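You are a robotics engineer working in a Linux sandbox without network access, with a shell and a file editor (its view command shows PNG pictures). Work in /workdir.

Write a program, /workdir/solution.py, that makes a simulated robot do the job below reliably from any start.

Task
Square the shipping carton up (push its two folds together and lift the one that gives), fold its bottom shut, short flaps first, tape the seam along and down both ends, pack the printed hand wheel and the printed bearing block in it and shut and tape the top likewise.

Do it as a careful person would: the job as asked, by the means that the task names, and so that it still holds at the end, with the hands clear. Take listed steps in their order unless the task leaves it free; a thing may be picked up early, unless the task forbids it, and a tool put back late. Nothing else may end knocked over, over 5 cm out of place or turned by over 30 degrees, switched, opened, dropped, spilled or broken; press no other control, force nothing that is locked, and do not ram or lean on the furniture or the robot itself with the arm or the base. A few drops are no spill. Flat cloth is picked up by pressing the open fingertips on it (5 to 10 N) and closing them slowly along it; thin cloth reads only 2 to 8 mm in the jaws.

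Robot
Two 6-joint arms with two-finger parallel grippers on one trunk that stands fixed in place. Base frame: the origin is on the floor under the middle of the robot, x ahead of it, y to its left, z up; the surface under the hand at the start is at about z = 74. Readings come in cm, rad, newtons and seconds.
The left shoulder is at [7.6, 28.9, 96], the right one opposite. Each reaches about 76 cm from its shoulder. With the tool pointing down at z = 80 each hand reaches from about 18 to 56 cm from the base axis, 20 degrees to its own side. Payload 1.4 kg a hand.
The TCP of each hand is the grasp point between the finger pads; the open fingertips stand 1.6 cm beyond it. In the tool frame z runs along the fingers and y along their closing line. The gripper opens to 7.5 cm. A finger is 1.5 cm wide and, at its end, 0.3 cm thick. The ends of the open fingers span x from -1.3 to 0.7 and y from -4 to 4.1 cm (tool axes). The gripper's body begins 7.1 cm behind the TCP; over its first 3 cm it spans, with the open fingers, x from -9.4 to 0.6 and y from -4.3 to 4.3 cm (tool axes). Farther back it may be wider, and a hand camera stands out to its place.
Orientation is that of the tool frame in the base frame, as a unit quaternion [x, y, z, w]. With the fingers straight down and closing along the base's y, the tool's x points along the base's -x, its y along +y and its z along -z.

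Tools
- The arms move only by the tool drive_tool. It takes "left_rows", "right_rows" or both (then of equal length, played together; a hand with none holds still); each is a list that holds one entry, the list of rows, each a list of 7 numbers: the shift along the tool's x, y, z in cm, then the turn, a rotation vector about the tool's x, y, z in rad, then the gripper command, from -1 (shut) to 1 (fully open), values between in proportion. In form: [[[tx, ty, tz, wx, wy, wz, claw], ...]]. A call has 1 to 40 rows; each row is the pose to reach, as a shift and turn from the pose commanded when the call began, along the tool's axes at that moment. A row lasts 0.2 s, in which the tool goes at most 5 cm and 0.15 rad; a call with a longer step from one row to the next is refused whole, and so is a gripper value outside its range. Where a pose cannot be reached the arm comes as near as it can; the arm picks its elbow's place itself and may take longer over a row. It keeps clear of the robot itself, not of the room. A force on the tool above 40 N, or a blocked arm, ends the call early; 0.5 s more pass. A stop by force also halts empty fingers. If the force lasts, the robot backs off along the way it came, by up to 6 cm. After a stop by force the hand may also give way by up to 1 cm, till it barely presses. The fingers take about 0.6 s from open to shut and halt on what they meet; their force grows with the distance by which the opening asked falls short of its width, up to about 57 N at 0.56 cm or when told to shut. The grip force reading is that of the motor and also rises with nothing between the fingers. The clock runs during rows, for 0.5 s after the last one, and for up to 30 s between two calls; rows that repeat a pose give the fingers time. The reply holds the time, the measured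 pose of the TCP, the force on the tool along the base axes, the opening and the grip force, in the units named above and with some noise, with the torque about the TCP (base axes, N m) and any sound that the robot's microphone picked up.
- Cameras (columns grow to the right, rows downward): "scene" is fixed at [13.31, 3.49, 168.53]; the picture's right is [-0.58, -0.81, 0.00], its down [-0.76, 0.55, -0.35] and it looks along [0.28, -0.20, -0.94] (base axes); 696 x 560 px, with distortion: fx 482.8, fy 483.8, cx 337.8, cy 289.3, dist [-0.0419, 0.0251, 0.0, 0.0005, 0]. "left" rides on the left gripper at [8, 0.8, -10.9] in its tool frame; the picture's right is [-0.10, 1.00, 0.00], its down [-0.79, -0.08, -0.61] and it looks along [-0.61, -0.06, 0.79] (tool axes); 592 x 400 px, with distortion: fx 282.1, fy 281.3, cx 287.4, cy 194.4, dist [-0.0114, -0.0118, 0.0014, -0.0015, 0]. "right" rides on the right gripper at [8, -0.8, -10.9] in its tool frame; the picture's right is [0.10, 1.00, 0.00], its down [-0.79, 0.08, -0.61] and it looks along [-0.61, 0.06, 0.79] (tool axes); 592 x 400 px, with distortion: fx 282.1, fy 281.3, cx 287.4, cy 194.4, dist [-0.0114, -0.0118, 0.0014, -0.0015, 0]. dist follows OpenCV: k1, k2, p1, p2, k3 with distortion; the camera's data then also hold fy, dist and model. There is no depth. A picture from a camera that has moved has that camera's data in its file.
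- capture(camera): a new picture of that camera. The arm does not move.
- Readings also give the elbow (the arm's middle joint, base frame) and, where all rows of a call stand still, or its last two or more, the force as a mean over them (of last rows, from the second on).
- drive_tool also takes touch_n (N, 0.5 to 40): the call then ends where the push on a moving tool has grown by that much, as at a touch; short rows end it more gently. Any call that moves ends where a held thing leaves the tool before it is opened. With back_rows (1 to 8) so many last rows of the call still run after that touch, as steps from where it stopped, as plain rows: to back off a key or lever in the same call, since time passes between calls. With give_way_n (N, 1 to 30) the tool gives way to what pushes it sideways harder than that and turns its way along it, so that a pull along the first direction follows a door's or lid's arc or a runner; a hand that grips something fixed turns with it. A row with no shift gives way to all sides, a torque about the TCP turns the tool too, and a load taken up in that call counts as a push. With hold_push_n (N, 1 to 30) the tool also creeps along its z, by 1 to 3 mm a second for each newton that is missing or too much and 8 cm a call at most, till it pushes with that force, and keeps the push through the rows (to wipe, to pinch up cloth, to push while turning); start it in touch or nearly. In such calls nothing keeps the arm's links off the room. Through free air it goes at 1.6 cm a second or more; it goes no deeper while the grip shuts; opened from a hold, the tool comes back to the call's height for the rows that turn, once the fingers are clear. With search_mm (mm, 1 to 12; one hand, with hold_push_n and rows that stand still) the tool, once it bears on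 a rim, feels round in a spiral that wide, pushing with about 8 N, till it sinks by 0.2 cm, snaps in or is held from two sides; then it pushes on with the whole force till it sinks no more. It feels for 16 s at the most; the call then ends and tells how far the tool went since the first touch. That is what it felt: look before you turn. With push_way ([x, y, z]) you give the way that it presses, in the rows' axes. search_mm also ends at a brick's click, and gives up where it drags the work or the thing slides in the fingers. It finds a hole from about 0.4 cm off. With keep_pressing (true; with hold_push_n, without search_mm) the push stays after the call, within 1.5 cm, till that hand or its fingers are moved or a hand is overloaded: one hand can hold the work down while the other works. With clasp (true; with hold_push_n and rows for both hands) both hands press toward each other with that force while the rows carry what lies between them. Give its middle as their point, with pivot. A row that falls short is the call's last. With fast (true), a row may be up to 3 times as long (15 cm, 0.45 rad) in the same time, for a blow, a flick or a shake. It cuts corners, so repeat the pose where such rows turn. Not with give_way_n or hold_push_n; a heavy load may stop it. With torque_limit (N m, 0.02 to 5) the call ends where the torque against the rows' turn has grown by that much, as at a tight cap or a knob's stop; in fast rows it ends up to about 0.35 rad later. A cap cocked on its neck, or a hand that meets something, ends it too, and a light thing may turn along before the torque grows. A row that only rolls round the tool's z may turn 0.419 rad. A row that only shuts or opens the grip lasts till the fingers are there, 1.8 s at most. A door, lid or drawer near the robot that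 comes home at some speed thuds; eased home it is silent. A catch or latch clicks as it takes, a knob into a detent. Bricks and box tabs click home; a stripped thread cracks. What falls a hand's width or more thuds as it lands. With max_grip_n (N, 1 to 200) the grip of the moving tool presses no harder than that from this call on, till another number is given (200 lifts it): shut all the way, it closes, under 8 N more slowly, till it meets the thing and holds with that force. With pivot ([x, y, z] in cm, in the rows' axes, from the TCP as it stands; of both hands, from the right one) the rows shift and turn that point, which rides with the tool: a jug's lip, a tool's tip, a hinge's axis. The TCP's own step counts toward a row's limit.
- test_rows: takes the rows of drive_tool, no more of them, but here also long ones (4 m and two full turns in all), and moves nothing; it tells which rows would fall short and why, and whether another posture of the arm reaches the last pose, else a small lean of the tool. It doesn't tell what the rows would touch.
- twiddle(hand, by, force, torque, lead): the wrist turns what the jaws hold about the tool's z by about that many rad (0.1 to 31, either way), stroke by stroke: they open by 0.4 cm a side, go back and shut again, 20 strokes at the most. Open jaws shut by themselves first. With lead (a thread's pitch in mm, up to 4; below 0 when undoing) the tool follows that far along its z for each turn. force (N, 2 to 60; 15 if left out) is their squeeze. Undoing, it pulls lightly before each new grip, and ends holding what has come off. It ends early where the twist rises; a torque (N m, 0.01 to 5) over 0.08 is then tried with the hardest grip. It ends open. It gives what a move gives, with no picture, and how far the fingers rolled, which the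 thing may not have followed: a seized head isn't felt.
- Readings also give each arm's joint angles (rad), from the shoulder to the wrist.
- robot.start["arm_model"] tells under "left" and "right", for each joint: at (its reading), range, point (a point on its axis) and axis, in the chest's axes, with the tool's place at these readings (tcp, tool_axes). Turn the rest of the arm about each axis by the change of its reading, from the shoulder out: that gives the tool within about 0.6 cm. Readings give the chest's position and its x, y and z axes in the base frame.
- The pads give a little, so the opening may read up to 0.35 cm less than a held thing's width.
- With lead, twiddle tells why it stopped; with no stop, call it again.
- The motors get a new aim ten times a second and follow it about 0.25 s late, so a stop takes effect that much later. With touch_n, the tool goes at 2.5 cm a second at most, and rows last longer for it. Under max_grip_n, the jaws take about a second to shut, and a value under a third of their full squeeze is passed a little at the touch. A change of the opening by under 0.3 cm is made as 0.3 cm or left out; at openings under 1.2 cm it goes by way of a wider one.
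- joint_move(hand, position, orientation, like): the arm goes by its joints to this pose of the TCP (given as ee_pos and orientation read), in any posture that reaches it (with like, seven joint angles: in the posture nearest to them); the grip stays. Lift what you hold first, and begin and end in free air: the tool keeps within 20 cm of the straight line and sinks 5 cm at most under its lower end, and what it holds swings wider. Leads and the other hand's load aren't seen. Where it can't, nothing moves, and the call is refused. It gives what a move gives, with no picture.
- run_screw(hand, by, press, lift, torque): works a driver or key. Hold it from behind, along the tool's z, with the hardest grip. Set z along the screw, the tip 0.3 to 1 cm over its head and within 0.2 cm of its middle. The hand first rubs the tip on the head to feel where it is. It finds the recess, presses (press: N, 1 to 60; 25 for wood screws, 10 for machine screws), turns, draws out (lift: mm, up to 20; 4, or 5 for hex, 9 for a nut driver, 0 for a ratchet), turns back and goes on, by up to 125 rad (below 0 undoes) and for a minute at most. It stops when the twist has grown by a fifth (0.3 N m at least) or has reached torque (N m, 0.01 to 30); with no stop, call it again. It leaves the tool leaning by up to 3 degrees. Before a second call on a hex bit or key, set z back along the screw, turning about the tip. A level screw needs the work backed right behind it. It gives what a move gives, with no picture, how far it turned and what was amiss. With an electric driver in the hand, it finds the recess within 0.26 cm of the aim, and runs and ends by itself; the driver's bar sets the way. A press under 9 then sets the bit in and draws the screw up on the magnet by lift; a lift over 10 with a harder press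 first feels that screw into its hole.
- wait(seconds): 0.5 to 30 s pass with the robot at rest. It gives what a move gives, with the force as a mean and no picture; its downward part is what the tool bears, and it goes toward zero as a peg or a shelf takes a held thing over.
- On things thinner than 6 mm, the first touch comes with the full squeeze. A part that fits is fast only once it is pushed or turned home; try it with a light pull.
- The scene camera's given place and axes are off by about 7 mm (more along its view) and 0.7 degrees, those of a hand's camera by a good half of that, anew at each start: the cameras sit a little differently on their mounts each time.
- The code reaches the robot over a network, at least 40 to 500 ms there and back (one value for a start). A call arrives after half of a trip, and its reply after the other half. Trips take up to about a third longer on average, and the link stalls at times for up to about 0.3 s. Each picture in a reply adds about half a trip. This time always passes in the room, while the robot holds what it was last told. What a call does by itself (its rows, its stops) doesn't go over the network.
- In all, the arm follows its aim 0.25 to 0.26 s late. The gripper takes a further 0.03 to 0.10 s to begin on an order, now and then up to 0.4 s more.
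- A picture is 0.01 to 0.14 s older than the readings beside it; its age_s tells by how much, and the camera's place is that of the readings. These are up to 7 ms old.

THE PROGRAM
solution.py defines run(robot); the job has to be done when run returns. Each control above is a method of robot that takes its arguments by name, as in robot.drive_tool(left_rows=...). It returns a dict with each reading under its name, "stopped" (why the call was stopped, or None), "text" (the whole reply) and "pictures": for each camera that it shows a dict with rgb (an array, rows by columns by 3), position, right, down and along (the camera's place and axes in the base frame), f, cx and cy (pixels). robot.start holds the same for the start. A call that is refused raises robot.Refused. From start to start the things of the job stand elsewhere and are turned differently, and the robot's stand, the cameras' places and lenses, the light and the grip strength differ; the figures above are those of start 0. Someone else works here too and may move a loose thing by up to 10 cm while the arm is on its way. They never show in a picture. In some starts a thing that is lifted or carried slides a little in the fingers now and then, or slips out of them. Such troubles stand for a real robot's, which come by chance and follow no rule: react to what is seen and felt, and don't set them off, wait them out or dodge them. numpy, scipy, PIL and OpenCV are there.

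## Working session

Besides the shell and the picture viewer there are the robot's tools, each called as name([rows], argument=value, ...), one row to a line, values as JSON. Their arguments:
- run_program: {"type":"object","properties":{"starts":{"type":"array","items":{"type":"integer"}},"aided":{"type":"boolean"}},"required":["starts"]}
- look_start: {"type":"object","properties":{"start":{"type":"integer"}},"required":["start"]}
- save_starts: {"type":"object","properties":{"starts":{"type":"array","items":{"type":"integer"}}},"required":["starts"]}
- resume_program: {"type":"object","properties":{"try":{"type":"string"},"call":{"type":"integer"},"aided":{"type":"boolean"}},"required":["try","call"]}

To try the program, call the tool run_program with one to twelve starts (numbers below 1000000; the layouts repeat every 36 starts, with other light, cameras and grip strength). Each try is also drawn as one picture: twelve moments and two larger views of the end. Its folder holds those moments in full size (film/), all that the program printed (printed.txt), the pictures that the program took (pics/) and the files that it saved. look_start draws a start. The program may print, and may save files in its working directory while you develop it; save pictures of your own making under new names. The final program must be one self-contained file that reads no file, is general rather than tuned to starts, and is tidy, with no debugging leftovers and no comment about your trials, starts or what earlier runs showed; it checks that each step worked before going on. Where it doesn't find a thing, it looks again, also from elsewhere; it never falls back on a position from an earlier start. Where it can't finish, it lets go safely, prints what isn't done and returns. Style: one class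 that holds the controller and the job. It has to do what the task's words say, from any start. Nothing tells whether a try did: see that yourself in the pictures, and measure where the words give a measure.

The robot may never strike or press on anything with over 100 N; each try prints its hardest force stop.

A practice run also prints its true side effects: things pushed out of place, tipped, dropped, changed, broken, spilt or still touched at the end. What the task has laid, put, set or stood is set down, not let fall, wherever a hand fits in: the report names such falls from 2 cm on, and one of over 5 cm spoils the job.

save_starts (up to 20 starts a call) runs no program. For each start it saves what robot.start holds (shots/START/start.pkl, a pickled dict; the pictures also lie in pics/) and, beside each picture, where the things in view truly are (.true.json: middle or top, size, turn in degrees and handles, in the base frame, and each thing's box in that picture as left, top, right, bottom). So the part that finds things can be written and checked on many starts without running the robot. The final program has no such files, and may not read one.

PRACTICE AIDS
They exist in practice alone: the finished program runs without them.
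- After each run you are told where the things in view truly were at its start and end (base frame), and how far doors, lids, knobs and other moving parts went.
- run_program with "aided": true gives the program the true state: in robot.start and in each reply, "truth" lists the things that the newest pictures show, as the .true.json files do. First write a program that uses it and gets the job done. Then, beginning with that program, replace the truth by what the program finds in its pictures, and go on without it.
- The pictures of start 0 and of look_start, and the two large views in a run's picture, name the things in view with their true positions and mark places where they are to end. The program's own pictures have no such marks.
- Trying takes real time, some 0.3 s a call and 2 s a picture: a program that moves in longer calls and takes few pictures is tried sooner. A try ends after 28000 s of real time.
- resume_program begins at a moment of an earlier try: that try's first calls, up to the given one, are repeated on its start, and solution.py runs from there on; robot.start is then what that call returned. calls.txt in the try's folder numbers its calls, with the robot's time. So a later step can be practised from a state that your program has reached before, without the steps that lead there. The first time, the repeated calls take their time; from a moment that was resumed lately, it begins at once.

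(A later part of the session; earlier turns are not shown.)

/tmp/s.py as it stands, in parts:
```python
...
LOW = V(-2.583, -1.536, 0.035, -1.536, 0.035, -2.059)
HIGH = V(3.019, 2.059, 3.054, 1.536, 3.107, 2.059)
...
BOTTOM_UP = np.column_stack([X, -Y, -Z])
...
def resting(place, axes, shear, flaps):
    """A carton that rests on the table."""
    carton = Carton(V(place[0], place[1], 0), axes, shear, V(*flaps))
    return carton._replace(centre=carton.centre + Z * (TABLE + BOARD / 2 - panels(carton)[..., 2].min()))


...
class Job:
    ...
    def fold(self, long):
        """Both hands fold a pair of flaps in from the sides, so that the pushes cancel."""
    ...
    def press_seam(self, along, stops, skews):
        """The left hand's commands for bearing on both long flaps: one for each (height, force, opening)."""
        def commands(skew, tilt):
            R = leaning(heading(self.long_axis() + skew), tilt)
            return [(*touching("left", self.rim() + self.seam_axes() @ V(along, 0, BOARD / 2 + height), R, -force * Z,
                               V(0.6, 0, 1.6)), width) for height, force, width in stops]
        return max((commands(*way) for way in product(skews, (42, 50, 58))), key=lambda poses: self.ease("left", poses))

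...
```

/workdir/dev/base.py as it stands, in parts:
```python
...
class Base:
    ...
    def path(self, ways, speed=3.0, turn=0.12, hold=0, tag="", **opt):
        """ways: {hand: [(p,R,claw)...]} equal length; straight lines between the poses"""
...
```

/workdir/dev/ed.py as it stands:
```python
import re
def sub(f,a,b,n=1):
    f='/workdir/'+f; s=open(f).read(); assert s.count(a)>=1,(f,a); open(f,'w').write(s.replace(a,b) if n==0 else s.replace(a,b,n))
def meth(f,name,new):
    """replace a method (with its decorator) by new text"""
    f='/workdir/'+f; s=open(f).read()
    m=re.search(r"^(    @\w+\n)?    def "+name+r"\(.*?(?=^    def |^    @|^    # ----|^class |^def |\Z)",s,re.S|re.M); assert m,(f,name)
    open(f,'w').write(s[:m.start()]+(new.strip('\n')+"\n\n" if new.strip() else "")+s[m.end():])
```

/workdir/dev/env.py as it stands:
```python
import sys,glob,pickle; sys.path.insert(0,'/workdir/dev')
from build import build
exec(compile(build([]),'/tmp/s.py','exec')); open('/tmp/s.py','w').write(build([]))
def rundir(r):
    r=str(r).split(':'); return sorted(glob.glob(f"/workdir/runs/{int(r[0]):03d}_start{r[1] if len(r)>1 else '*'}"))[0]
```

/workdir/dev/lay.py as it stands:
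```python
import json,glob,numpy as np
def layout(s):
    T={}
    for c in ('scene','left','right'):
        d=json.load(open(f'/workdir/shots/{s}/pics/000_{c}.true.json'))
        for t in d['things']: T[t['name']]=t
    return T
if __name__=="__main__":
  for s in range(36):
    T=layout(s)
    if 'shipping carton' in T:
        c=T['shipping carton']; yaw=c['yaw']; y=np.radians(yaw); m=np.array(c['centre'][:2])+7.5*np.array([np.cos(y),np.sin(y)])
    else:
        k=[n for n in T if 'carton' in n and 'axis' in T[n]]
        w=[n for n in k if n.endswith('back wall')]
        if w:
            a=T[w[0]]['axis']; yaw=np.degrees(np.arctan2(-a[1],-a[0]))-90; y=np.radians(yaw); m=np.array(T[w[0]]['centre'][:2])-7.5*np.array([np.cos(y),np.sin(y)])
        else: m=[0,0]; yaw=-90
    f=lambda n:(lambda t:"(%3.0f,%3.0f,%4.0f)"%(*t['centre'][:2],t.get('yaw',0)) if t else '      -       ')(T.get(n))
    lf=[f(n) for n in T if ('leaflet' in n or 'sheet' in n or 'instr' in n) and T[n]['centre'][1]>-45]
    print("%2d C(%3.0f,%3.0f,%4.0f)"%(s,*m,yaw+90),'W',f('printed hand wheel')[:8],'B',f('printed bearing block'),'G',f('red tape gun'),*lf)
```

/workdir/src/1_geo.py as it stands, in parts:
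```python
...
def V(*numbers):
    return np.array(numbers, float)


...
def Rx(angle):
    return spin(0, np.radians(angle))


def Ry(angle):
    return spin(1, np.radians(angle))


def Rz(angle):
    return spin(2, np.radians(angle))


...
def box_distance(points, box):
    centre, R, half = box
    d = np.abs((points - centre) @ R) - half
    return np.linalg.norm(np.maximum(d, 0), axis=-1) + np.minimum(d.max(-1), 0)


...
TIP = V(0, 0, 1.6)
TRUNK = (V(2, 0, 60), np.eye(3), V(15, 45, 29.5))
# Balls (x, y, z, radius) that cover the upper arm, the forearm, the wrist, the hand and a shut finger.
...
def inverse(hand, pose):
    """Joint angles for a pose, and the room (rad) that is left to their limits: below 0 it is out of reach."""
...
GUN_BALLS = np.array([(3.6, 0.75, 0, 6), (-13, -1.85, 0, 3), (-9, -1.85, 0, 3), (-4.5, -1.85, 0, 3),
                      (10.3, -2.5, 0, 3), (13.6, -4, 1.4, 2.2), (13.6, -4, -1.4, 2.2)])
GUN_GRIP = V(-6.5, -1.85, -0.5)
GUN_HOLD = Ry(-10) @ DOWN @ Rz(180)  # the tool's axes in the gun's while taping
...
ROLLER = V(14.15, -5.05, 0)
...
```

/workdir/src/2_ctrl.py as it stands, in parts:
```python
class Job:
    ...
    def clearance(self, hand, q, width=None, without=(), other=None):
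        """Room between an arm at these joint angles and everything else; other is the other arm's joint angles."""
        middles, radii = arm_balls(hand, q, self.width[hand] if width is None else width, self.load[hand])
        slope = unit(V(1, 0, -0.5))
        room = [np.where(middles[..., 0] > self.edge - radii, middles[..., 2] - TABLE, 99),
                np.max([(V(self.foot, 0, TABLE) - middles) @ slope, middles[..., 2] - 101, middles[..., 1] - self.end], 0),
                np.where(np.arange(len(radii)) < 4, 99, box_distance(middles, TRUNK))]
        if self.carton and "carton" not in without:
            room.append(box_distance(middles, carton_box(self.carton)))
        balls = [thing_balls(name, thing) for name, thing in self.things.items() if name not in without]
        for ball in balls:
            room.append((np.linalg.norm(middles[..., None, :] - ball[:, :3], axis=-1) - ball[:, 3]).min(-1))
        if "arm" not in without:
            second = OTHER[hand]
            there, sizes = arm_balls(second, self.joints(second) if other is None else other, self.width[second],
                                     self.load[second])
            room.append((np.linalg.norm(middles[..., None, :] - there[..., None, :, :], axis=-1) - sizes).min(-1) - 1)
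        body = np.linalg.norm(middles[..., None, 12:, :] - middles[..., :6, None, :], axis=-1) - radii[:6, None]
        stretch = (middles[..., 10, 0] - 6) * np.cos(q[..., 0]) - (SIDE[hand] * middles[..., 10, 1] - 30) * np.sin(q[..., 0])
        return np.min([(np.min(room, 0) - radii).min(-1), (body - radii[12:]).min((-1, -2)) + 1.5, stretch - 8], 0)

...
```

```bash
cd /workdir && grep -n "heard" runs/063*/log.txt | cut -c1-130 | tail -12; grep -n -B0 "heard" runs/067*/log.txt | cut -c1-130 | head -8; grep -l "rip, rip" runs/*/log.txt runs/*/printed.txt | head
```

```text
119:[157] drive t=412.3 r4 [ 36.2  -7.3 113.5] F[0.6 0.1 2.4] w2.18 heard: rip
125:[159] drive t=415.2 r4 [ 32.9  -6.2 113.2] F[1.8 0.4 5. ] w2.18 heard: rip
131:[161] drive t=418.0 r4 [ 29.5  -4.7 112.7] F[ 1.8 -0.5  4.9] w2.18 heard: rip
137:[163] drive t=420.9 r4 [ 26.1  -3.5 111.9] F[ 0.5 -1.1  1.3] w2.18 heard: rip
143:[165] drive t=423.7 r4 [ 23.1  -2.1 110.8] F[1.4 0.1 5. ] w2.18 heard: rip
173:[176] drive t=443.5 r5 [ 15.3   0.6 104.8] F[-7.1 -0.1 -2.8] w2.18 heard: rip
186:[180] drive t=448.5 r3 [ 14.8   0.2 101.6] F[-5.   1.1 -0.2] w2.18 heard: rip
195:[183] drive t=452.3 r4 [ 15.5   1.3 104.2] F[-3.   2.5 -6.1] w2.18 heard: rip
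198:[184] drive t=453.7 r4 [ 15.6   1.4 105.7] F[-2.4  1.7 -5.6] w2.18 heard: rip
207:[187] drive t=457.3 r4 [ 15.6   1.4 103.4] F[-4.2  1.3 -1.6] w2.18 heard: rip
210:[188] drive t=458.8 r4 [ 15.4   1.2 101.9] F[-3.4  2.1 -1.7] w2.18 heard: rip
216:[190] drive t=463.6 r12 [ 19.4  -0.2 120.2] F[-0.8 -0.4 -5.4] w2.18 heard: snap
121:[286] drive t=759.6 r3 [ 51.5 -13.   99.2] F[ 4.5 -2.4 -3.7] w2.18 heard: rip
--
124:[287] drive t=760.8 r3 [ 51.5 -12.9 100.4] F[ 5.7 -1.5 -6.2] w2.18 heard: rip
--
127:[288] drive t=762.2 r4 [ 51.5 -12.9 102.2] F[ 3.8 -2.9 -6.3] w2.18 heard: snap, rip
--
130:[289] drive t=763.4 r3 [ 51.6 -12.9 103.6] F[ 3.9 -1.9 -4.8] w2.18 heard: rip
--
runs/033_start27/printed.txt
runs/034_start27/printed.txt
runs/035_start27/printed.txt
```

```bash
cd /workdir && python3 - <<'E'
import sys; sys.path.insert(0,'dev')
from ed import *
sub('src/1_geo.py',"TRUNK = (V(2, 0, 60), np.eye(3), V(15, 45, 29.5))","TRUNK = (V(2, 0, 60), np.eye(3), V(15, 45, 29))\nPOST, POST_RADIUS = V(-6.4, 0), 5.5")
sub('src/2_ctrl.py',"box_distance(middles, TRUNK))]","box_distance(middles, TRUNK)),\n                np.linalg.norm(middles[..., :2] - POST, axis=-1) - POST_RADIUS]")
E
cat dev/dry2.py; python3 - <<'E'
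exec(open('/workdir/dev/env.py').read())
class R: 
    start=pickle.load(open('/workdir/shots/0/start.pkl','rb'))
j=Job(R); j.load["right"]=np.column_stack([(GUN_BALLS[:, :3] - GUN_GRIP) @ GUN_HOLD, GUN_BALLS[:, 3]]); j.width["right"]=2.2
KEY=[(7.5,-14,-3,86),(-7.5,-14,-3,42),(15,0,-3,88),(13,0,-5.5,88),(13.5,0,2.8,86),(0,0,1.2,70),(-10,0,1.2,42),(-15,0,0,36),(-13,0,-5.5,36),(-16,0,8,60)]
def room(x,y,yaw,h):
    out=[]
    for a,b,c,pitch in KEY:
        G=Rz(yaw)@Ry(pitch)@Rx(90); pose=(V(x,y,h)+Rz(yaw)@V(a,b,c)+G@(GUN_GRIP-ROLLER),G@GUN_HOLD)
        q,m=inverse("right",pose); out.append((m*10, j.clearance("right",q,2.2,("arm",)) if m>0 else 9))
    o=np.array(out); return o[:,0].min(),o[:,1].min()
for foot in (56,66):
  j.foot=foot
  for h in (91.4,84):
    print("foot",foot,"h",h)
    for y in (-10,-5,0,5):
      for x in (39,42,45,48):
        print(y,x," ".join("%d:%4.1f/%4.1f"%(yaw,*room(x,y,yaw,h)) for yaw in (-36,-28,-20,-12)))
E
```

```text
import sys,os,pickle,io,contextlib; sys.path.insert(0,'/workdir/dev')
from build import build; from lay import layout
src=build([]); os.makedirs('/tmp/dry',exist_ok=True); os.chdir('/tmp/dry'); open('s.py','w').write(src); exec(compile(src,'/tmp/dry/s.py','exec'))
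class Fake:
    Refused=Exception
    def __init__(s,k):
        st=pickle.load(open(f'/workdir/shots/{k}/start.pkl','rb')); s.p={h:(V(*st[h+'_ee_pos']),Rot.from_quat(st[h+'_orientation']).as_matrix()) for h in HANDS}; s.t=0
        s.start={**s.out(),'pictures':st['pictures']}
    def out(s):
        d=dict(time_s=round(s.t,1),stopped=None,text='',pictures=dict(left=None,right=None,scene=None))
        for h in HANDS: d.update({h+'_ee_pos':s.p[h][0],h+'_orientation':Rot.from_matrix(s.p[h][1]).as_quat(),h+'_width':2.2,h+'_wrist_force':[0,0,0]})
        return d
    def drive_tool(s,**k):
        for h in HANDS:
            if h+'_rows' in k:
                rows=np.array([[0]*7]+k[h+'_rows'][0]); assert np.linalg.norm(np.diff(rows[:,:3],axis=0),axis=1).max()<5
                Q=Rot.from_rotvec(rows[:,3:6]); assert (Q[:-1].inv()*Q[1:]).magnitude().max()<.15
                r=rows[-1]; p,M=s.p[h]; s.p[h]=(p+M@r[:3],M@Q[-1].as_matrix()); n=len(rows)
        s.t+=.2*n+.3; return s.out()
    def capture(s,**k): return s.out()
    def wait(s,seconds): s.t+=seconds; return s.out()
class Dry(Dev):
    def spy(s,*a): pass
    def note(s,*a): pass
    def survey(s):
        T=layout(s.no); s.look(np.array([(x,y,TABLE) for x in (28,45,62) for y in range(-62,26,12)]))
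        c=true_carton(T,None) if s.no!=7 else resting((39.5,-10),Rz(91)@LYING,2,(0,0,0,0))
        s.carton=resting(c.centre,Rz(azimuth(c.axes[:,2]))@LYING,2,(0,0,0,0)); s.T=T
        for n in NAMES: s.things[n]=s.true_thing(n) or Thing(c.centre*V(1,1,0)+V(4,-31,76.9),8)
        s.gun_home=s.things['gun']; s.T={}
        key=min(CFG["edges"],key=lambda k:np.linalg.norm(V(*k)-np.r_[s.things["wheel"].centre[:2],s.things["block"].centre[:2]]))
        s.edge,s.side=CFG["edges"][key]; lf=T.get("carton leaflet"); s.foot=lf["centre"][0]-10.5 if lf else max(s.edge+37,panels(s.carton)[...,0].max()+2)
        s.end=lf["centre"][1]+22 if lf else s.side-10
    def see_carton(s): s.look()
    def moved(s): return False
    def see_close(s,h,n): return s.things[n]
    def feel(s,place,pitch,toward,force): s.roll(place,pitch,force*toward,(0,0,0)); return 0
    def roll(s,place,pitch,force=(0,0,0),*a,**k): s.follow({"right":[s.roller_command(place,pitch,force)]}); s.last=place; return True
    def roller(s): return s.last
    def tip(s,h): return super().tip(h)+(s.fake(h))
    def fake(s,h): return Y*(-SIDE[h]*.3*s.robot.n) if 0 else 0
    def set_on_table(s,p): super().set_on_table(p); return p
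    def store(s,n,k):
        a=s.things[n].centre; super().store(n,k); b=s.things[n].centre
        room=min(box_distance(b*V(1,1,0)+x[0]*Z,x) for x in k)-SIZE[n][0]/2
        s.msg.append(f"{n[0]}{a[:2].round()}>{b[:2].round()}r{room:.0f}")
    def play(s,rows,**o):
        for h in rows:
            q=[inverse(h,p) for p,_ in rows[h]]; m=min(r for _,r in q); i=np.argmin([r for _,r in q]); Q=np.array([x for x,_ in q])
            if m<-.5: print(s.tag,[(t.name,t.lineno) for t in traceback.extract_stack()[-5:-1]],np.degrees(Q[max(i-3,0):i+3]).round())
            if m<0:
                j=np.argmin(np.minimum(Q[i]-LOW,HIGH-Q[i])); s.bad(f"{h[0]}q{j+1 if min(Q[i,j]-LOW[j],HIGH[j]-Q[i,j])<=m+1e-9 else 'R'}",m,rows[h][i][0][0])
                rows[h]=[(forward(h,np.clip(x,LOW,HIGH)) if r<0 else p,w) for (p,w),(x,r) in zip(rows[h],q)]
            oq=np.array([inverse(OTHER[h],p)[0] for p,_ in rows[OTHER[h]]]) if OTHER[h] in rows else None
            ld=s.load[h]; M,rad=arm_balls(h,Q,rows[h][-1][1],ld)
            d=(box_distance(M,TRUNK)-rad)[:,4:].min()
            if d<0: s.bad(h[0]+"trunk",d,'')
            d=(np.max([(V(s.foot,0,TABLE)-M)@unit(V(1,0,-.5)),M[...,2]-101,M[...,1]-s.end,s.end-44-M[...,1]],0)-rad).min()
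            if d<0: s.bad(h[0]+"leaf",d,'')
            d=(M[...,2]-rad-TABLE)[:,:CAMERA_BALL+1].min()
            if d<0.2: s.bad(h[0]+"table",d,'')
            N,r2=arm_balls(OTHER[h],s.joints(OTHER[h]) if oq is None else oq,s.width[OTHER[h]],s.load[OTHER[h]])
            d=(np.linalg.norm(M[:,:,None]-N[...,None,:,:],axis=-1)-rad[:,None]-r2).min()
            if d<0: s.bad("arms",d,'')
        try: super().play(rows,**o)
        except AssertionError: s.aim.update({h:rows[h][-1][0] for h in rows}); s.robot.r.p.update(s.aim); s.now=s.robot.r.out(); s.bad("jump",0,'')
    def bad(s,what,v,x):
        k=f"{s.k}{s.tag[:6]}:{what}"
        if v<=s.issues.get(k,(9,))[0]: s.issues[k]=(v,x)
    def open_up(s): s.open_flat(.7)
    def square(s): s.twist()
    def tip(s,h): return super().tip(h)
def one(k):
    j=Dry(Fake(k)); j.no=k; j.issues={}; j.msg=[]
    with contextlib.redirect_stdout(io.StringIO()) as f: j.main()
    return f"{k} {' '.join(j.msg)} {f.getvalue().strip()} "+" ".join(f"{a}={v:.2f}"+(f"{x.round()}" if VERB and len(x) else "") for a,(v,x) in j.issues.items())
VERB=len(sys.argv)>1 and len(sys.argv)<6
if __name__=="__main__":
    from multiprocessing import Pool
    with Pool(2) as p:
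        for r in p.imap(one,[int(a) for a in sys.argv[1:]] or range(36)): print(r,flush=True)
foot 56 h 91.4
-10 39 -36: 2.9/-1.8 -28: 2.0/-0.6 -20:-0.4/ 0.2 -12:-9.4/ 2.3
-10 42 -36: 2.7/ 1.3 -28: 1.5/-1.4 -20:-1.1/ 0.6 -12:-7.2/-0.1
-10 45 -36: 2.5/ 0.3 -28: 1.6/-1.1 -20: 0.4/-3.2 -12:-7.6/-2.8
-10 48 -36: 2.5/-2.4 -28: 2.3/-3.7 -20: 0.3/-4.8 -12:-3.9/-4.8
-5 39 -36: 3.5/-1.6 -28: 2.6/-2.6 -20: 1.5/-1.3 -12:-1.0/-0.5
-5 42 -36: 3.3/ 1.1 -28: 2.5/ 0.5 -20: 1.5/-1.3 -12: 0.5/-3.1
-5 45 -36: 3.2/ 0.3 -28: 2.4/-1.0 -20: 2.3/-2.1 -12: 0.2/-2.8
-5 48 -36: 3.2/-2.4 -28: 2.5/-3.7 -20: 0.6/-4.8 -12:-2.4/-4.8
0 39 -36: 4.6/-1.3 -28: 3.2/-2.4 -20: 2.5/-2.6 -12: 1.7/-0.9
0 42 -36: 4.4/ 1.1 -28: 3.1/ 0.4 -20: 2.4/ 0.4 -12: 2.3/-0.1
0 45 -36: 4.3/ 0.3 -28: 3.1/-1.0 -20: 2.4/-2.1 -12:-0.1/-2.8
0 48 -36: 4.4/-2.4 -28: 2.9/-3.7 -20: 0.2/-4.8 -12:-2.6/-4.8
5 39 -36: 6.0/-2.0 -28: 4.4/-2.0 -20: 3.1/-2.4 -12: 2.4/-1.9
5 42 -36: 5.9/ 1.0 -28: 4.2/ 0.4 -20: 3.0/ 0.3 -12: 1.5/-0.1
5 45 -36: 5.8/ 0.3 -28: 4.2/-1.0 -20: 1.8/-2.1 -12:-0.9/-2.8
5 48 -36: 4.6/-2.4 -28: 2.0/-3.7 -20:-0.6/-4.8 -12:-3.4/-4.8
foot 56 h 84
-10 39 -36: 0.2/-1.8 -28:-0.1/-0.9 -20:-4.0/-1.0 -12:-4.4/-0.7
-10 42 -36:-0.2/-0.9 -28:-1.0/-1.7 -20:-5.3/-2.7 -12:-6.5/-3.4
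-10 45 -36:-0.4/-3.0 -28:-0.7/-4.4 -20:-2.9/-5.4 -12:-7.6/-6.1
-10 48 -36:-0.4/-5.7 -28:-0.6/-7.0 -20:-0.4/-8.1 -12:-1.5/-8.8
-5 39 -36: 1.2/-1.6 -28:-0.2/-2.6 -20:-0.8/-1.0 -12:-5.1/-0.7
-5 42 -36: 0.8/-0.9 -28:-0.4/-1.7 -20:-1.0/-2.7 -12:-2.8/-3.4
-5 45 -36: 0.7/-3.0 -28:-0.4/-4.4 -20:-0.6/-5.4 -12:-0.3/-6.1
-5 48 -36: 0.8/-5.7 -28:-0.3/-7.0 -20:-0.6/-8.1 -12:-0.3/-8.8
0 39 -36: 2.7/-1.3 -28: 0.8/-2.4 -20:-0.4/-2.6 -12:-0.5/-1.7
0 42 -36: 2.4/-0.9 -28: 0.7/-1.7 -20:-0.5/-2.7 -12:-0.6/-3.4
0 45 -36: 2.4/-3.0 -28: 0.7/-4.4 -20:-0.4/-5.4 -12:-0.6/-6.1
0 48 -36: 2.4/-5.7 -28: 0.8/-7.0 -20:-0.1/-8.1 -12:-0.3/-8.8
5 39 -36: 4.5/-2.0 -28: 2.4/-2.0 -20: 0.7/-2.4 -12:-0.4/-1.9
5 42 -36: 4.3/-0.9 -28: 2.3/-1.7 -20: 0.6/-2.7 -12:-0.3/-3.4
5 45 -36: 4.2/-3.0 -28: 2.3/-4.4 -20: 0.8/-5.4 -12:-0.1/-6.1
5 48 -36: 4.3/-5.7 -28: 2.4/-7.0 -20: 1.1/-8.1 -12: 0.1/-8.8
foot 66 h 91.4
-10 39 -36: 2.9/-1.8 -28: 2.0/-0.6 -20:-0.4/ 0.2 -12:-9.4/ 2.3
-10 42 -36: 2.7/ 1.3 -28: 1.5/-1.4 -20:-1.1/ 3.1 -12:-7.2/ 4.2
-10 45 -36: 2.5/ 3.8 -28: 1.6/-1.1 -20: 0.4/-3.2 -12:-7.6/ 4.6
-10 48 -36: 2.5/ 4.4 -28: 2.3/ 0.4 -20: 0.3/-0.3 -12:-3.9/ 2.9
-5 39 -36: 3.5/-1.6 -28: 2.6/-2.6 -20: 1.5/-1.3 -12:-1.0/-0.5
-5 42 -36: 3.3/ 1.1 -28: 2.5/ 0.5 -20: 1.5/-1.3 -12: 0.5/-3.1
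-5 45 -36: 3.2/ 3.8 -28: 2.4/ 3.6 -20: 2.3/-0.0 -12: 0.2/-0.3
-5 48 -36: 3.2/ 6.1 -28: 2.5/ 4.7 -20: 0.6/ 2.0 -12:-2.4/ 2.6
0 39 -36: 4.6/-1.3 -28: 3.2/-2.4 -20: 2.5/-2.6 -12: 1.7/-0.9
0 42 -36: 4.4/ 1.1 -28: 3.1/ 0.4 -20: 2.4/ 0.4 -12: 2.3/ 0.2
0 45 -36: 4.3/ 3.5 -28: 3.1/ 3.1 -20: 2.4/ 3.5 -12:-0.1/ 2.2
0 48 -36: 4.4/ 5.9 -28: 2.9/ 5.2 -20: 0.2/ 4.2 -12:-2.6/ 4.1
5 39 -36: 6.0/-2.0 -28: 4.4/-2.0 -20: 3.1/-2.4 -12: 2.4/-1.9
5 42 -36: 5.9/ 1.0 -28: 4.2/ 0.4 -20: 3.0/ 0.3 -12: 1.5/ 1.2
5 45 -36: 5.8/ 4.0 -28: 4.2/ 2.8 -20: 1.8/ 3.0 -12:-0.9/ 4.2
5 48 -36: 4.6/ 6.0 -28: 2.0/ 5.2 -20:-0.6/ 4.2 -12:-3.4/ 4.1
foot 66 h 84
-10 39 -36: 0.2/-1.8 -28:-0.1/-0.9 -20:-4.0/-1.0 -12:-4.4/ 0.3
-10 42 -36:-0.2/-0.9 -28:-1.0/-0.9 -20:-5.3/ 2.5 -12:-6.5/ 1.9
-10 45 -36:-0.4/ 0.4 -28:-0.7/ 0.3 -20:-2.9/ 2.9 -12:-7.6/ 2.8
-10 48 -36:-0.4/ 1.9 -28:-0.6/ 1.6 -20:-0.4/ 0.9 -12:-1.5/ 0.2
-5 39 -36: 1.2/-1.6 -28:-0.2/-2.6 -20:-0.8/-1.0 -12:-5.1/-0.5
-5 42 -36: 0.8/-0.9 -28:-0.4/-0.9 -20:-1.0/-0.9 -12:-2.8/ 1.9
-5 45 -36: 0.7/ 0.4 -28:-0.4/ 0.3 -20:-0.6/ 0.6 -12:-0.3/ 2.8
-5 48 -36: 0.8/ 1.9 -28:-0.3/ 1.6 -20:-0.6/ 0.9 -12:-0.3/ 0.2
0 39 -36: 2.7/-1.3 -28: 0.8/-2.4 -20:-0.4/-2.6 -12:-0.5/-1.7
0 42 -36: 2.4/-0.9 -28: 0.7/-0.9 -20:-0.5/-0.9 -12:-0.6/-0.9
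0 45 -36: 2.4/ 0.4 -28: 0.7/ 0.3 -20:-0.4/ 0.6 -12:-0.6/ 0.9
0 48 -36: 2.4/ 1.9 -28: 0.8/ 1.6 -20:-0.1/ 0.9 -12:-0.3/ 0.2
5 39 -36: 4.5/-2.0 -28: 2.4/-2.0 -20: 0.7/-2.4 -12:-0.4/-1.9
5 42 -36: 4.3/-0.9 -28: 2.3/-0.9 -20: 0.6/-0.9 -12:-0.3/-0.9
5 45 -36: 4.2/ 0.4 -28: 2.3/ 0.3 -20: 0.8/ 0.6 -12:-0.1/ 0.9
5 48 -36: 4.3/ 1.9 -28: 2.4/ 1.6 -20: 1.1/ 0.9 -12: 0.1/ 0.2
```

```bash
cd /workdir && python3 - <<'E'
exec(open('/workdir/dev/env.py').read())
class R: 
    start=pickle.load(open('/workdir/shots/0/start.pkl','rb'))
class J(Job):
    def ease(s,hand,poses,*a,**k):
        e=super().ease(hand,poses,*a,**k); s.best[hand]=max(s.best.get(hand,-99),e); return e
    def travel(s,*a,**k): raise Trouble
j=J(R); j.foot=58
for top in (0,1):
  for y in (-8,-2,4):
    for x in (41,45,48):
      o=[]
      for yaw in (-52,-44,-36,-28):
        j.carton=resting((x,y),Rz(yaw)@(np.eye(3) if top else BOTTOM_UP),90,(90,90,90,0) if top else (90,0,0,0)); j.best={}
        try: j.fold(1)
        except Trouble: pass
        f=dict(j.best); j.best={}
        j.press_seam(-3, ((7, 0, 7.5), (4, 0, 7.5), (2, 6, 7), (0, 15, 5)), (-25,)); a=j.best['left']; j.best={}
        j.press_seam(5, ((5, 0, 1.5), (0.3, 0, 1.5), (0, 8, 1.5), (0, 17, 1.5)), (-60, -45)); b=j.best['left']
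        o.append("%d: %.1f %.1f|%.1f %.1f "%(yaw,f['left'],f['right'],a,b))
      print(top,y,x,*o)
from lay import layout
E=pickle.load(open('/workdir/dev/edges.pkl','rb'))
print([(s,round(E[s][0]),round(E[s][1]),(lambda l:l and round(l['centre'][0]-10.5))(layout(s).get('carton leaflet'))) for s in range(36)])
E
```

```text
0 -8 41 -52: -1.3 1.0|1.0 1.0  -44: 0.4 1.0|1.0 1.0  -36: 1.0 1.0|1.0 1.0  -28: 1.0 1.0|1.0 1.0 
0 -8 45 -52: -3.0 1.0|1.0 0.7  -44: 0.1 1.0|1.0 1.0  -36: 1.0 1.0|1.0 1.0  -28: 1.0 1.0|1.0 1.0 
0 -8 48 -52: -4.7 1.0|1.0 -1.9  -44: -2.4 1.0|1.0 0.5  -36: 0.8 1.0|1.0 1.0  -28: 1.0 1.0|1.0 1.0 
0 -2 41 -52: -2.2 1.0|1.0 1.0  -44: -1.5 1.0|1.0 1.0  -36: 0.3 1.0|1.0 1.0  -28: 1.0 1.0|1.0 1.0 
0 -2 45 -52: -2.4 1.0|1.0 1.0  -44: -1.8 1.0|1.0 1.0  -36: 0.0 1.0|1.0 1.0  -28: 0.9 1.0|1.0 1.0 
0 -2 48 -52: -3.5 1.0|1.0 0.3  -44: -1.9 1.0|1.0 1.0  -36: -1.1 1.0|1.0 1.0  -28: 0.8 1.0|1.0 1.0 
0 4 41 -52: -3.2 1.0|1.0 1.0  -44: -2.6 1.0|1.0 1.0  -36: -1.9 1.0|1.0 1.0  -28: -1.1 1.0|1.0 1.0 
0 4 45 -52: -3.3 1.0|1.0 1.0  -44: -2.8 1.0|1.0 1.0  -36: -2.1 1.0|1.0 1.0  -28: -1.3 1.0|1.0 1.0 
0 4 48 -52: -3.4 1.0|1.0 1.0  -44: -2.9 1.0|1.0 1.0  -36: -2.2 1.0|1.0 1.0  -28: -1.4 1.0|1.0 1.0 
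1 -8 41 -52: -1.3 1.0|1.0 1.0  -44: 0.4 1.0|1.0 1.0  -36: 1.0 1.0|1.0 1.0  -28: 1.0 1.0|1.0 1.0 
1 -8 45 -52: -1.6 1.0|1.0 1.0  -44: 0.1 1.0|1.0 1.0  -36: 1.0 1.0|1.0 1.0  -28: 1.0 1.0|1.0 1.0 
1 -8 48 -52: -2.7 1.0|1.0 0.7  -44: -1.1 1.0|1.0 1.0  -36: 0.8 1.0|1.0 1.0  -28: 1.0 1.0|1.0 1.0 
1 -2 41 -52: -2.2 1.0|1.0 1.0  -44: -1.5 1.0|1.0 1.0  -36: 0.3 1.0|1.0 1.0  -28: 1.0 1.0|1.0 1.0 
1 -2 45 -52: -2.4 1.0|1.0 1.0  -44: -1.8 1.0|1.0 1.0  -36: 0.0 1.0|1.0 1.0  -28: 0.9 1.0|1.0 1.0 
1 -2 48 -52: -2.6 1.0|1.0 1.0  -44: -1.9 1.0|1.0 1.0  -36: -1.1 1.0|1.0 1.0  -28: 0.8 1.0|1.0 1.0 
1 4 41 -52: -3.2 1.0|1.0 1.0  -44: -2.6 1.0|1.0 1.0  -36: -1.9 1.0|1.0 1.0  -28: -1.1 1.0|1.0 1.0 
1 4 45 -52: -3.3 1.0|1.0 1.0  -44: -2.8 1.0|1.0 1.0  -36: -2.1 1.0|1.0 1.0  -28: -1.3 1.0|1.0 1.0 
1 4 48 -52: -3.4 1.0|1.0 1.0  -44: -2.9 1.0|1.0 1.0  -36: -2.2 1.0|1.0 1.0  -28: -1.4 1.0|1.0 1.0 
[(0, 24, 16, None), (1, 26, 17, 58), (2, 25, 31, 57), (3, 26, 9, None), (4, 24, 16, None), (5, 24, 11, None), (6, 30, 11, None), (7, 20, 21, None), (8, 30, 15, None), (9, 26, 20, 65), (10, 33, 15, None), (11, 34, 10, None), (12, 30, 12, None), (13, 21, 20, 63), (14, 20, 24, 58), (15, 23, 24, 61), (16, 25, 10, 64), (17, 25, 27, None), (18, 24, 20, None), (19, 24, 15, 64), (20, 25, 9, None), (21, 24, 24, None), (22, 36, 18, None), (23, 24, 25, 63), (24, 34, 16, None), (25, 30, 14, None), (26, 26, 10, None), (27, 24, 24, None), (28, 24, 9, None), (29, 24, 26, None), (30, 29, 20, None), (31, 20, 25, 61), (32, 26, 19, None), (33, 20, 36, 55), (34, 30, 11, None), (35, 30, 14, None)]
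```

```bash
cd /workdir && python3 - <<'E'
exec(open('/workdir/dev/env.py').read())
class R: 
    start=pickle.load(open('/workdir/shots/0/start.pkl','rb'))
j=Job(R); j.load["right"]=np.column_stack([(GUN_BALLS[:, :3] - GUN_GRIP) @ GUN_HOLD, GUN_BALLS[:, 3]]); j.width["right"]=2.2; j.foot=57
KEY=[(7.5,-14,-3,86),(-7.5,-14,-3,42),(-7.5,-11,-3,42),(-4,-13,-2.5,55),(15,0,-3,88),(13,0,-5.2,88),(13.5,0,2.8,86),(0,0,1.2,70),(-10,0,1.2,42),(-14.5,0,0,36),(-13,0,-5.2,36),(-13,0,-5.2,44),(-15,0,8,60)]
for x,y,yaw,h in ((41,-4,-28,84),(41,-4,-20,84),(42,-9,-26,91.4)):
    print(x,y,yaw,h)
    for a,b,c,pitch in KEY:
        G=Rz(yaw)@Ry(pitch)@Rx(90); pose=(V(x,y,h)+Rz(yaw)@V(a,b,c)+G@(GUN_GRIP-ROLLER),G@GUN_HOLD)
        q,m=inverse("right",pose); print("  ",a,b,c,pitch,np.degrees(q).round(),round(m,2),j.clearance("right",q,2.2,("arm",)).round(1))
print(np.degrees(LOW),np.degrees(HIGH))
E
```

```text
41 -4 -28 84
   7.5 -14 -3 86 [ -7.  -5. 133. -11.  23. -28.] 0.37 5.4
   -7.5 -14 -3 42 [ 98. -48. 176. -29. 133. -42.] -0.02 2.0
   -7.5 -11 -3 42 [ 91. -33. 173. -42. 126. -44.] 0.03 2.5
   -4 -13 -2.5 55 [ 55. -61. 168.  -9.  89. -36.] 0.12 3.4
   15 0 -3 88 [  6.  24. 101. -17.  36. -16.] 0.59 0.1
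   13 0 -5.2 88 [  8.  23. 108. -24.  37. -15.] 0.61 0.7
   13.5 0 2.8 86 [  8.  16.  98.  -7.  38. -17.] 0.63 4.3
   0 0 1.2 70 [ 35. -13. 135. -22.  67. -24.] 0.69 9.9
   -10 0 1.2 42 [ 84.  -7. 148. -42. 119. -45.] 0.48 6.2
   -14.5 0 0 36 [ 96.   6. 145. -52. 132. -49.] 0.53 -0.1
   -13 0 -5.2 36 [ 94.  17. 150. -69. 130. -50.] 0.33 -0.6
   -13 0 -5.2 44 [ 89.   7. 151. -60. 123. -42.] 0.41 0.5
   -15 0 8 60 [ 79. -20. 128.  -9. 112. -27.] 0.82 8.6
41 -4 -20 84
   7.5 -14 -3 86 [ -7.   4. 120.   3.  17. -40.] 0.25 5.4
   -7.5 -14 -3 42 [ 86. -87. 178.   6. 113. -46.] -0.05 -0.4
   -7.5 -11 -3 42 [ 81. -63. 178. -18. 109. -46.] -0.06 2.5
   -4 -13 -2.5 55 [ 31. -65. 168.  -4.  57. -41.] 0.12 2.6
   15 0 -3 88 [  7.  30.  90. -10.  29. -20.] 0.48 -0.9
   13 0 -5.2 88 [  8.  28.  99. -17.  30. -20.] 0.5 -0.2
   13.5 0 2.8 86 [  9.  23.  88.  -1.  31. -21.] 0.51 3.3
   0 0 1.2 70 [ 31. -12. 134. -20.  55. -27.] 0.71 9.9
   -10 0 1.2 42 [ 82. -19. 156. -40. 109. -46.] 0.33 7.0
   -14.5 0 0 36 [ 98.  -6. 156. -53. 126. -50.] 0.33 1.3
   -13 0 -5.2 36 [ 94.  10. 162. -75. 122. -51.] 0.23 -0.6
   -13 0 -5.2 44 [ 88.  -2. 162. -62. 115. -43.] 0.22 0.6
   -15 0 8 60 [ 76. -30. 134.  -5. 101. -29.] 0.72 8.6
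42 -9 -26 91.4
   7.5 -14 -3 86 [-16.  -0. 106.  28.  14. -47.] 0.22 12.8
   -7.5 -14 -3 42 [ 92. -81. 161.  19. 125. -44.] 0.12 -1.7
   -7.5 -11 -3 42 [ 83. -71. 161.   7. 116. -45.] 0.24 1.0
   -4 -13 -2.5 55 [ 23. -67. 151.  16.  55. -41.] 0.37 0.7
   15 0 -3 88 [ -0.  24.  82.   6.  28. -21.] 0.45 2.2
   13 0 -5.2 88 [  1.  20.  92.  -2.  29. -21.] 0.47 2.9
   13.5 0 2.8 86 [  1.  19.  75.  16.  30. -22.] 0.48 6.4
   0 0 1.2 70 [ 24. -19. 122.  -1.  54. -27.] 0.9 17.3
   -10 0 1.2 42 [ 80. -32. 144. -15. 113. -46.] 0.53 9.4
   -14.5 0 0 36 [ 96. -22. 147. -27. 129. -50.] 0.49 2.6
   -13 0 -5.2 36 [ 92. -16. 157. -44. 126. -50.] 0.32 4.2
   -13 0 -5.2 44 [ 85. -25. 155. -32. 118. -43.] 0.36 7.1
   -15 0 8 60 [ 73. -31. 117.  13. 104. -28.] 1.0 11.8
[-148.  -88.    2.  -88.    2. -118.] [173. 118. 175.  88. 178. 118.]
```

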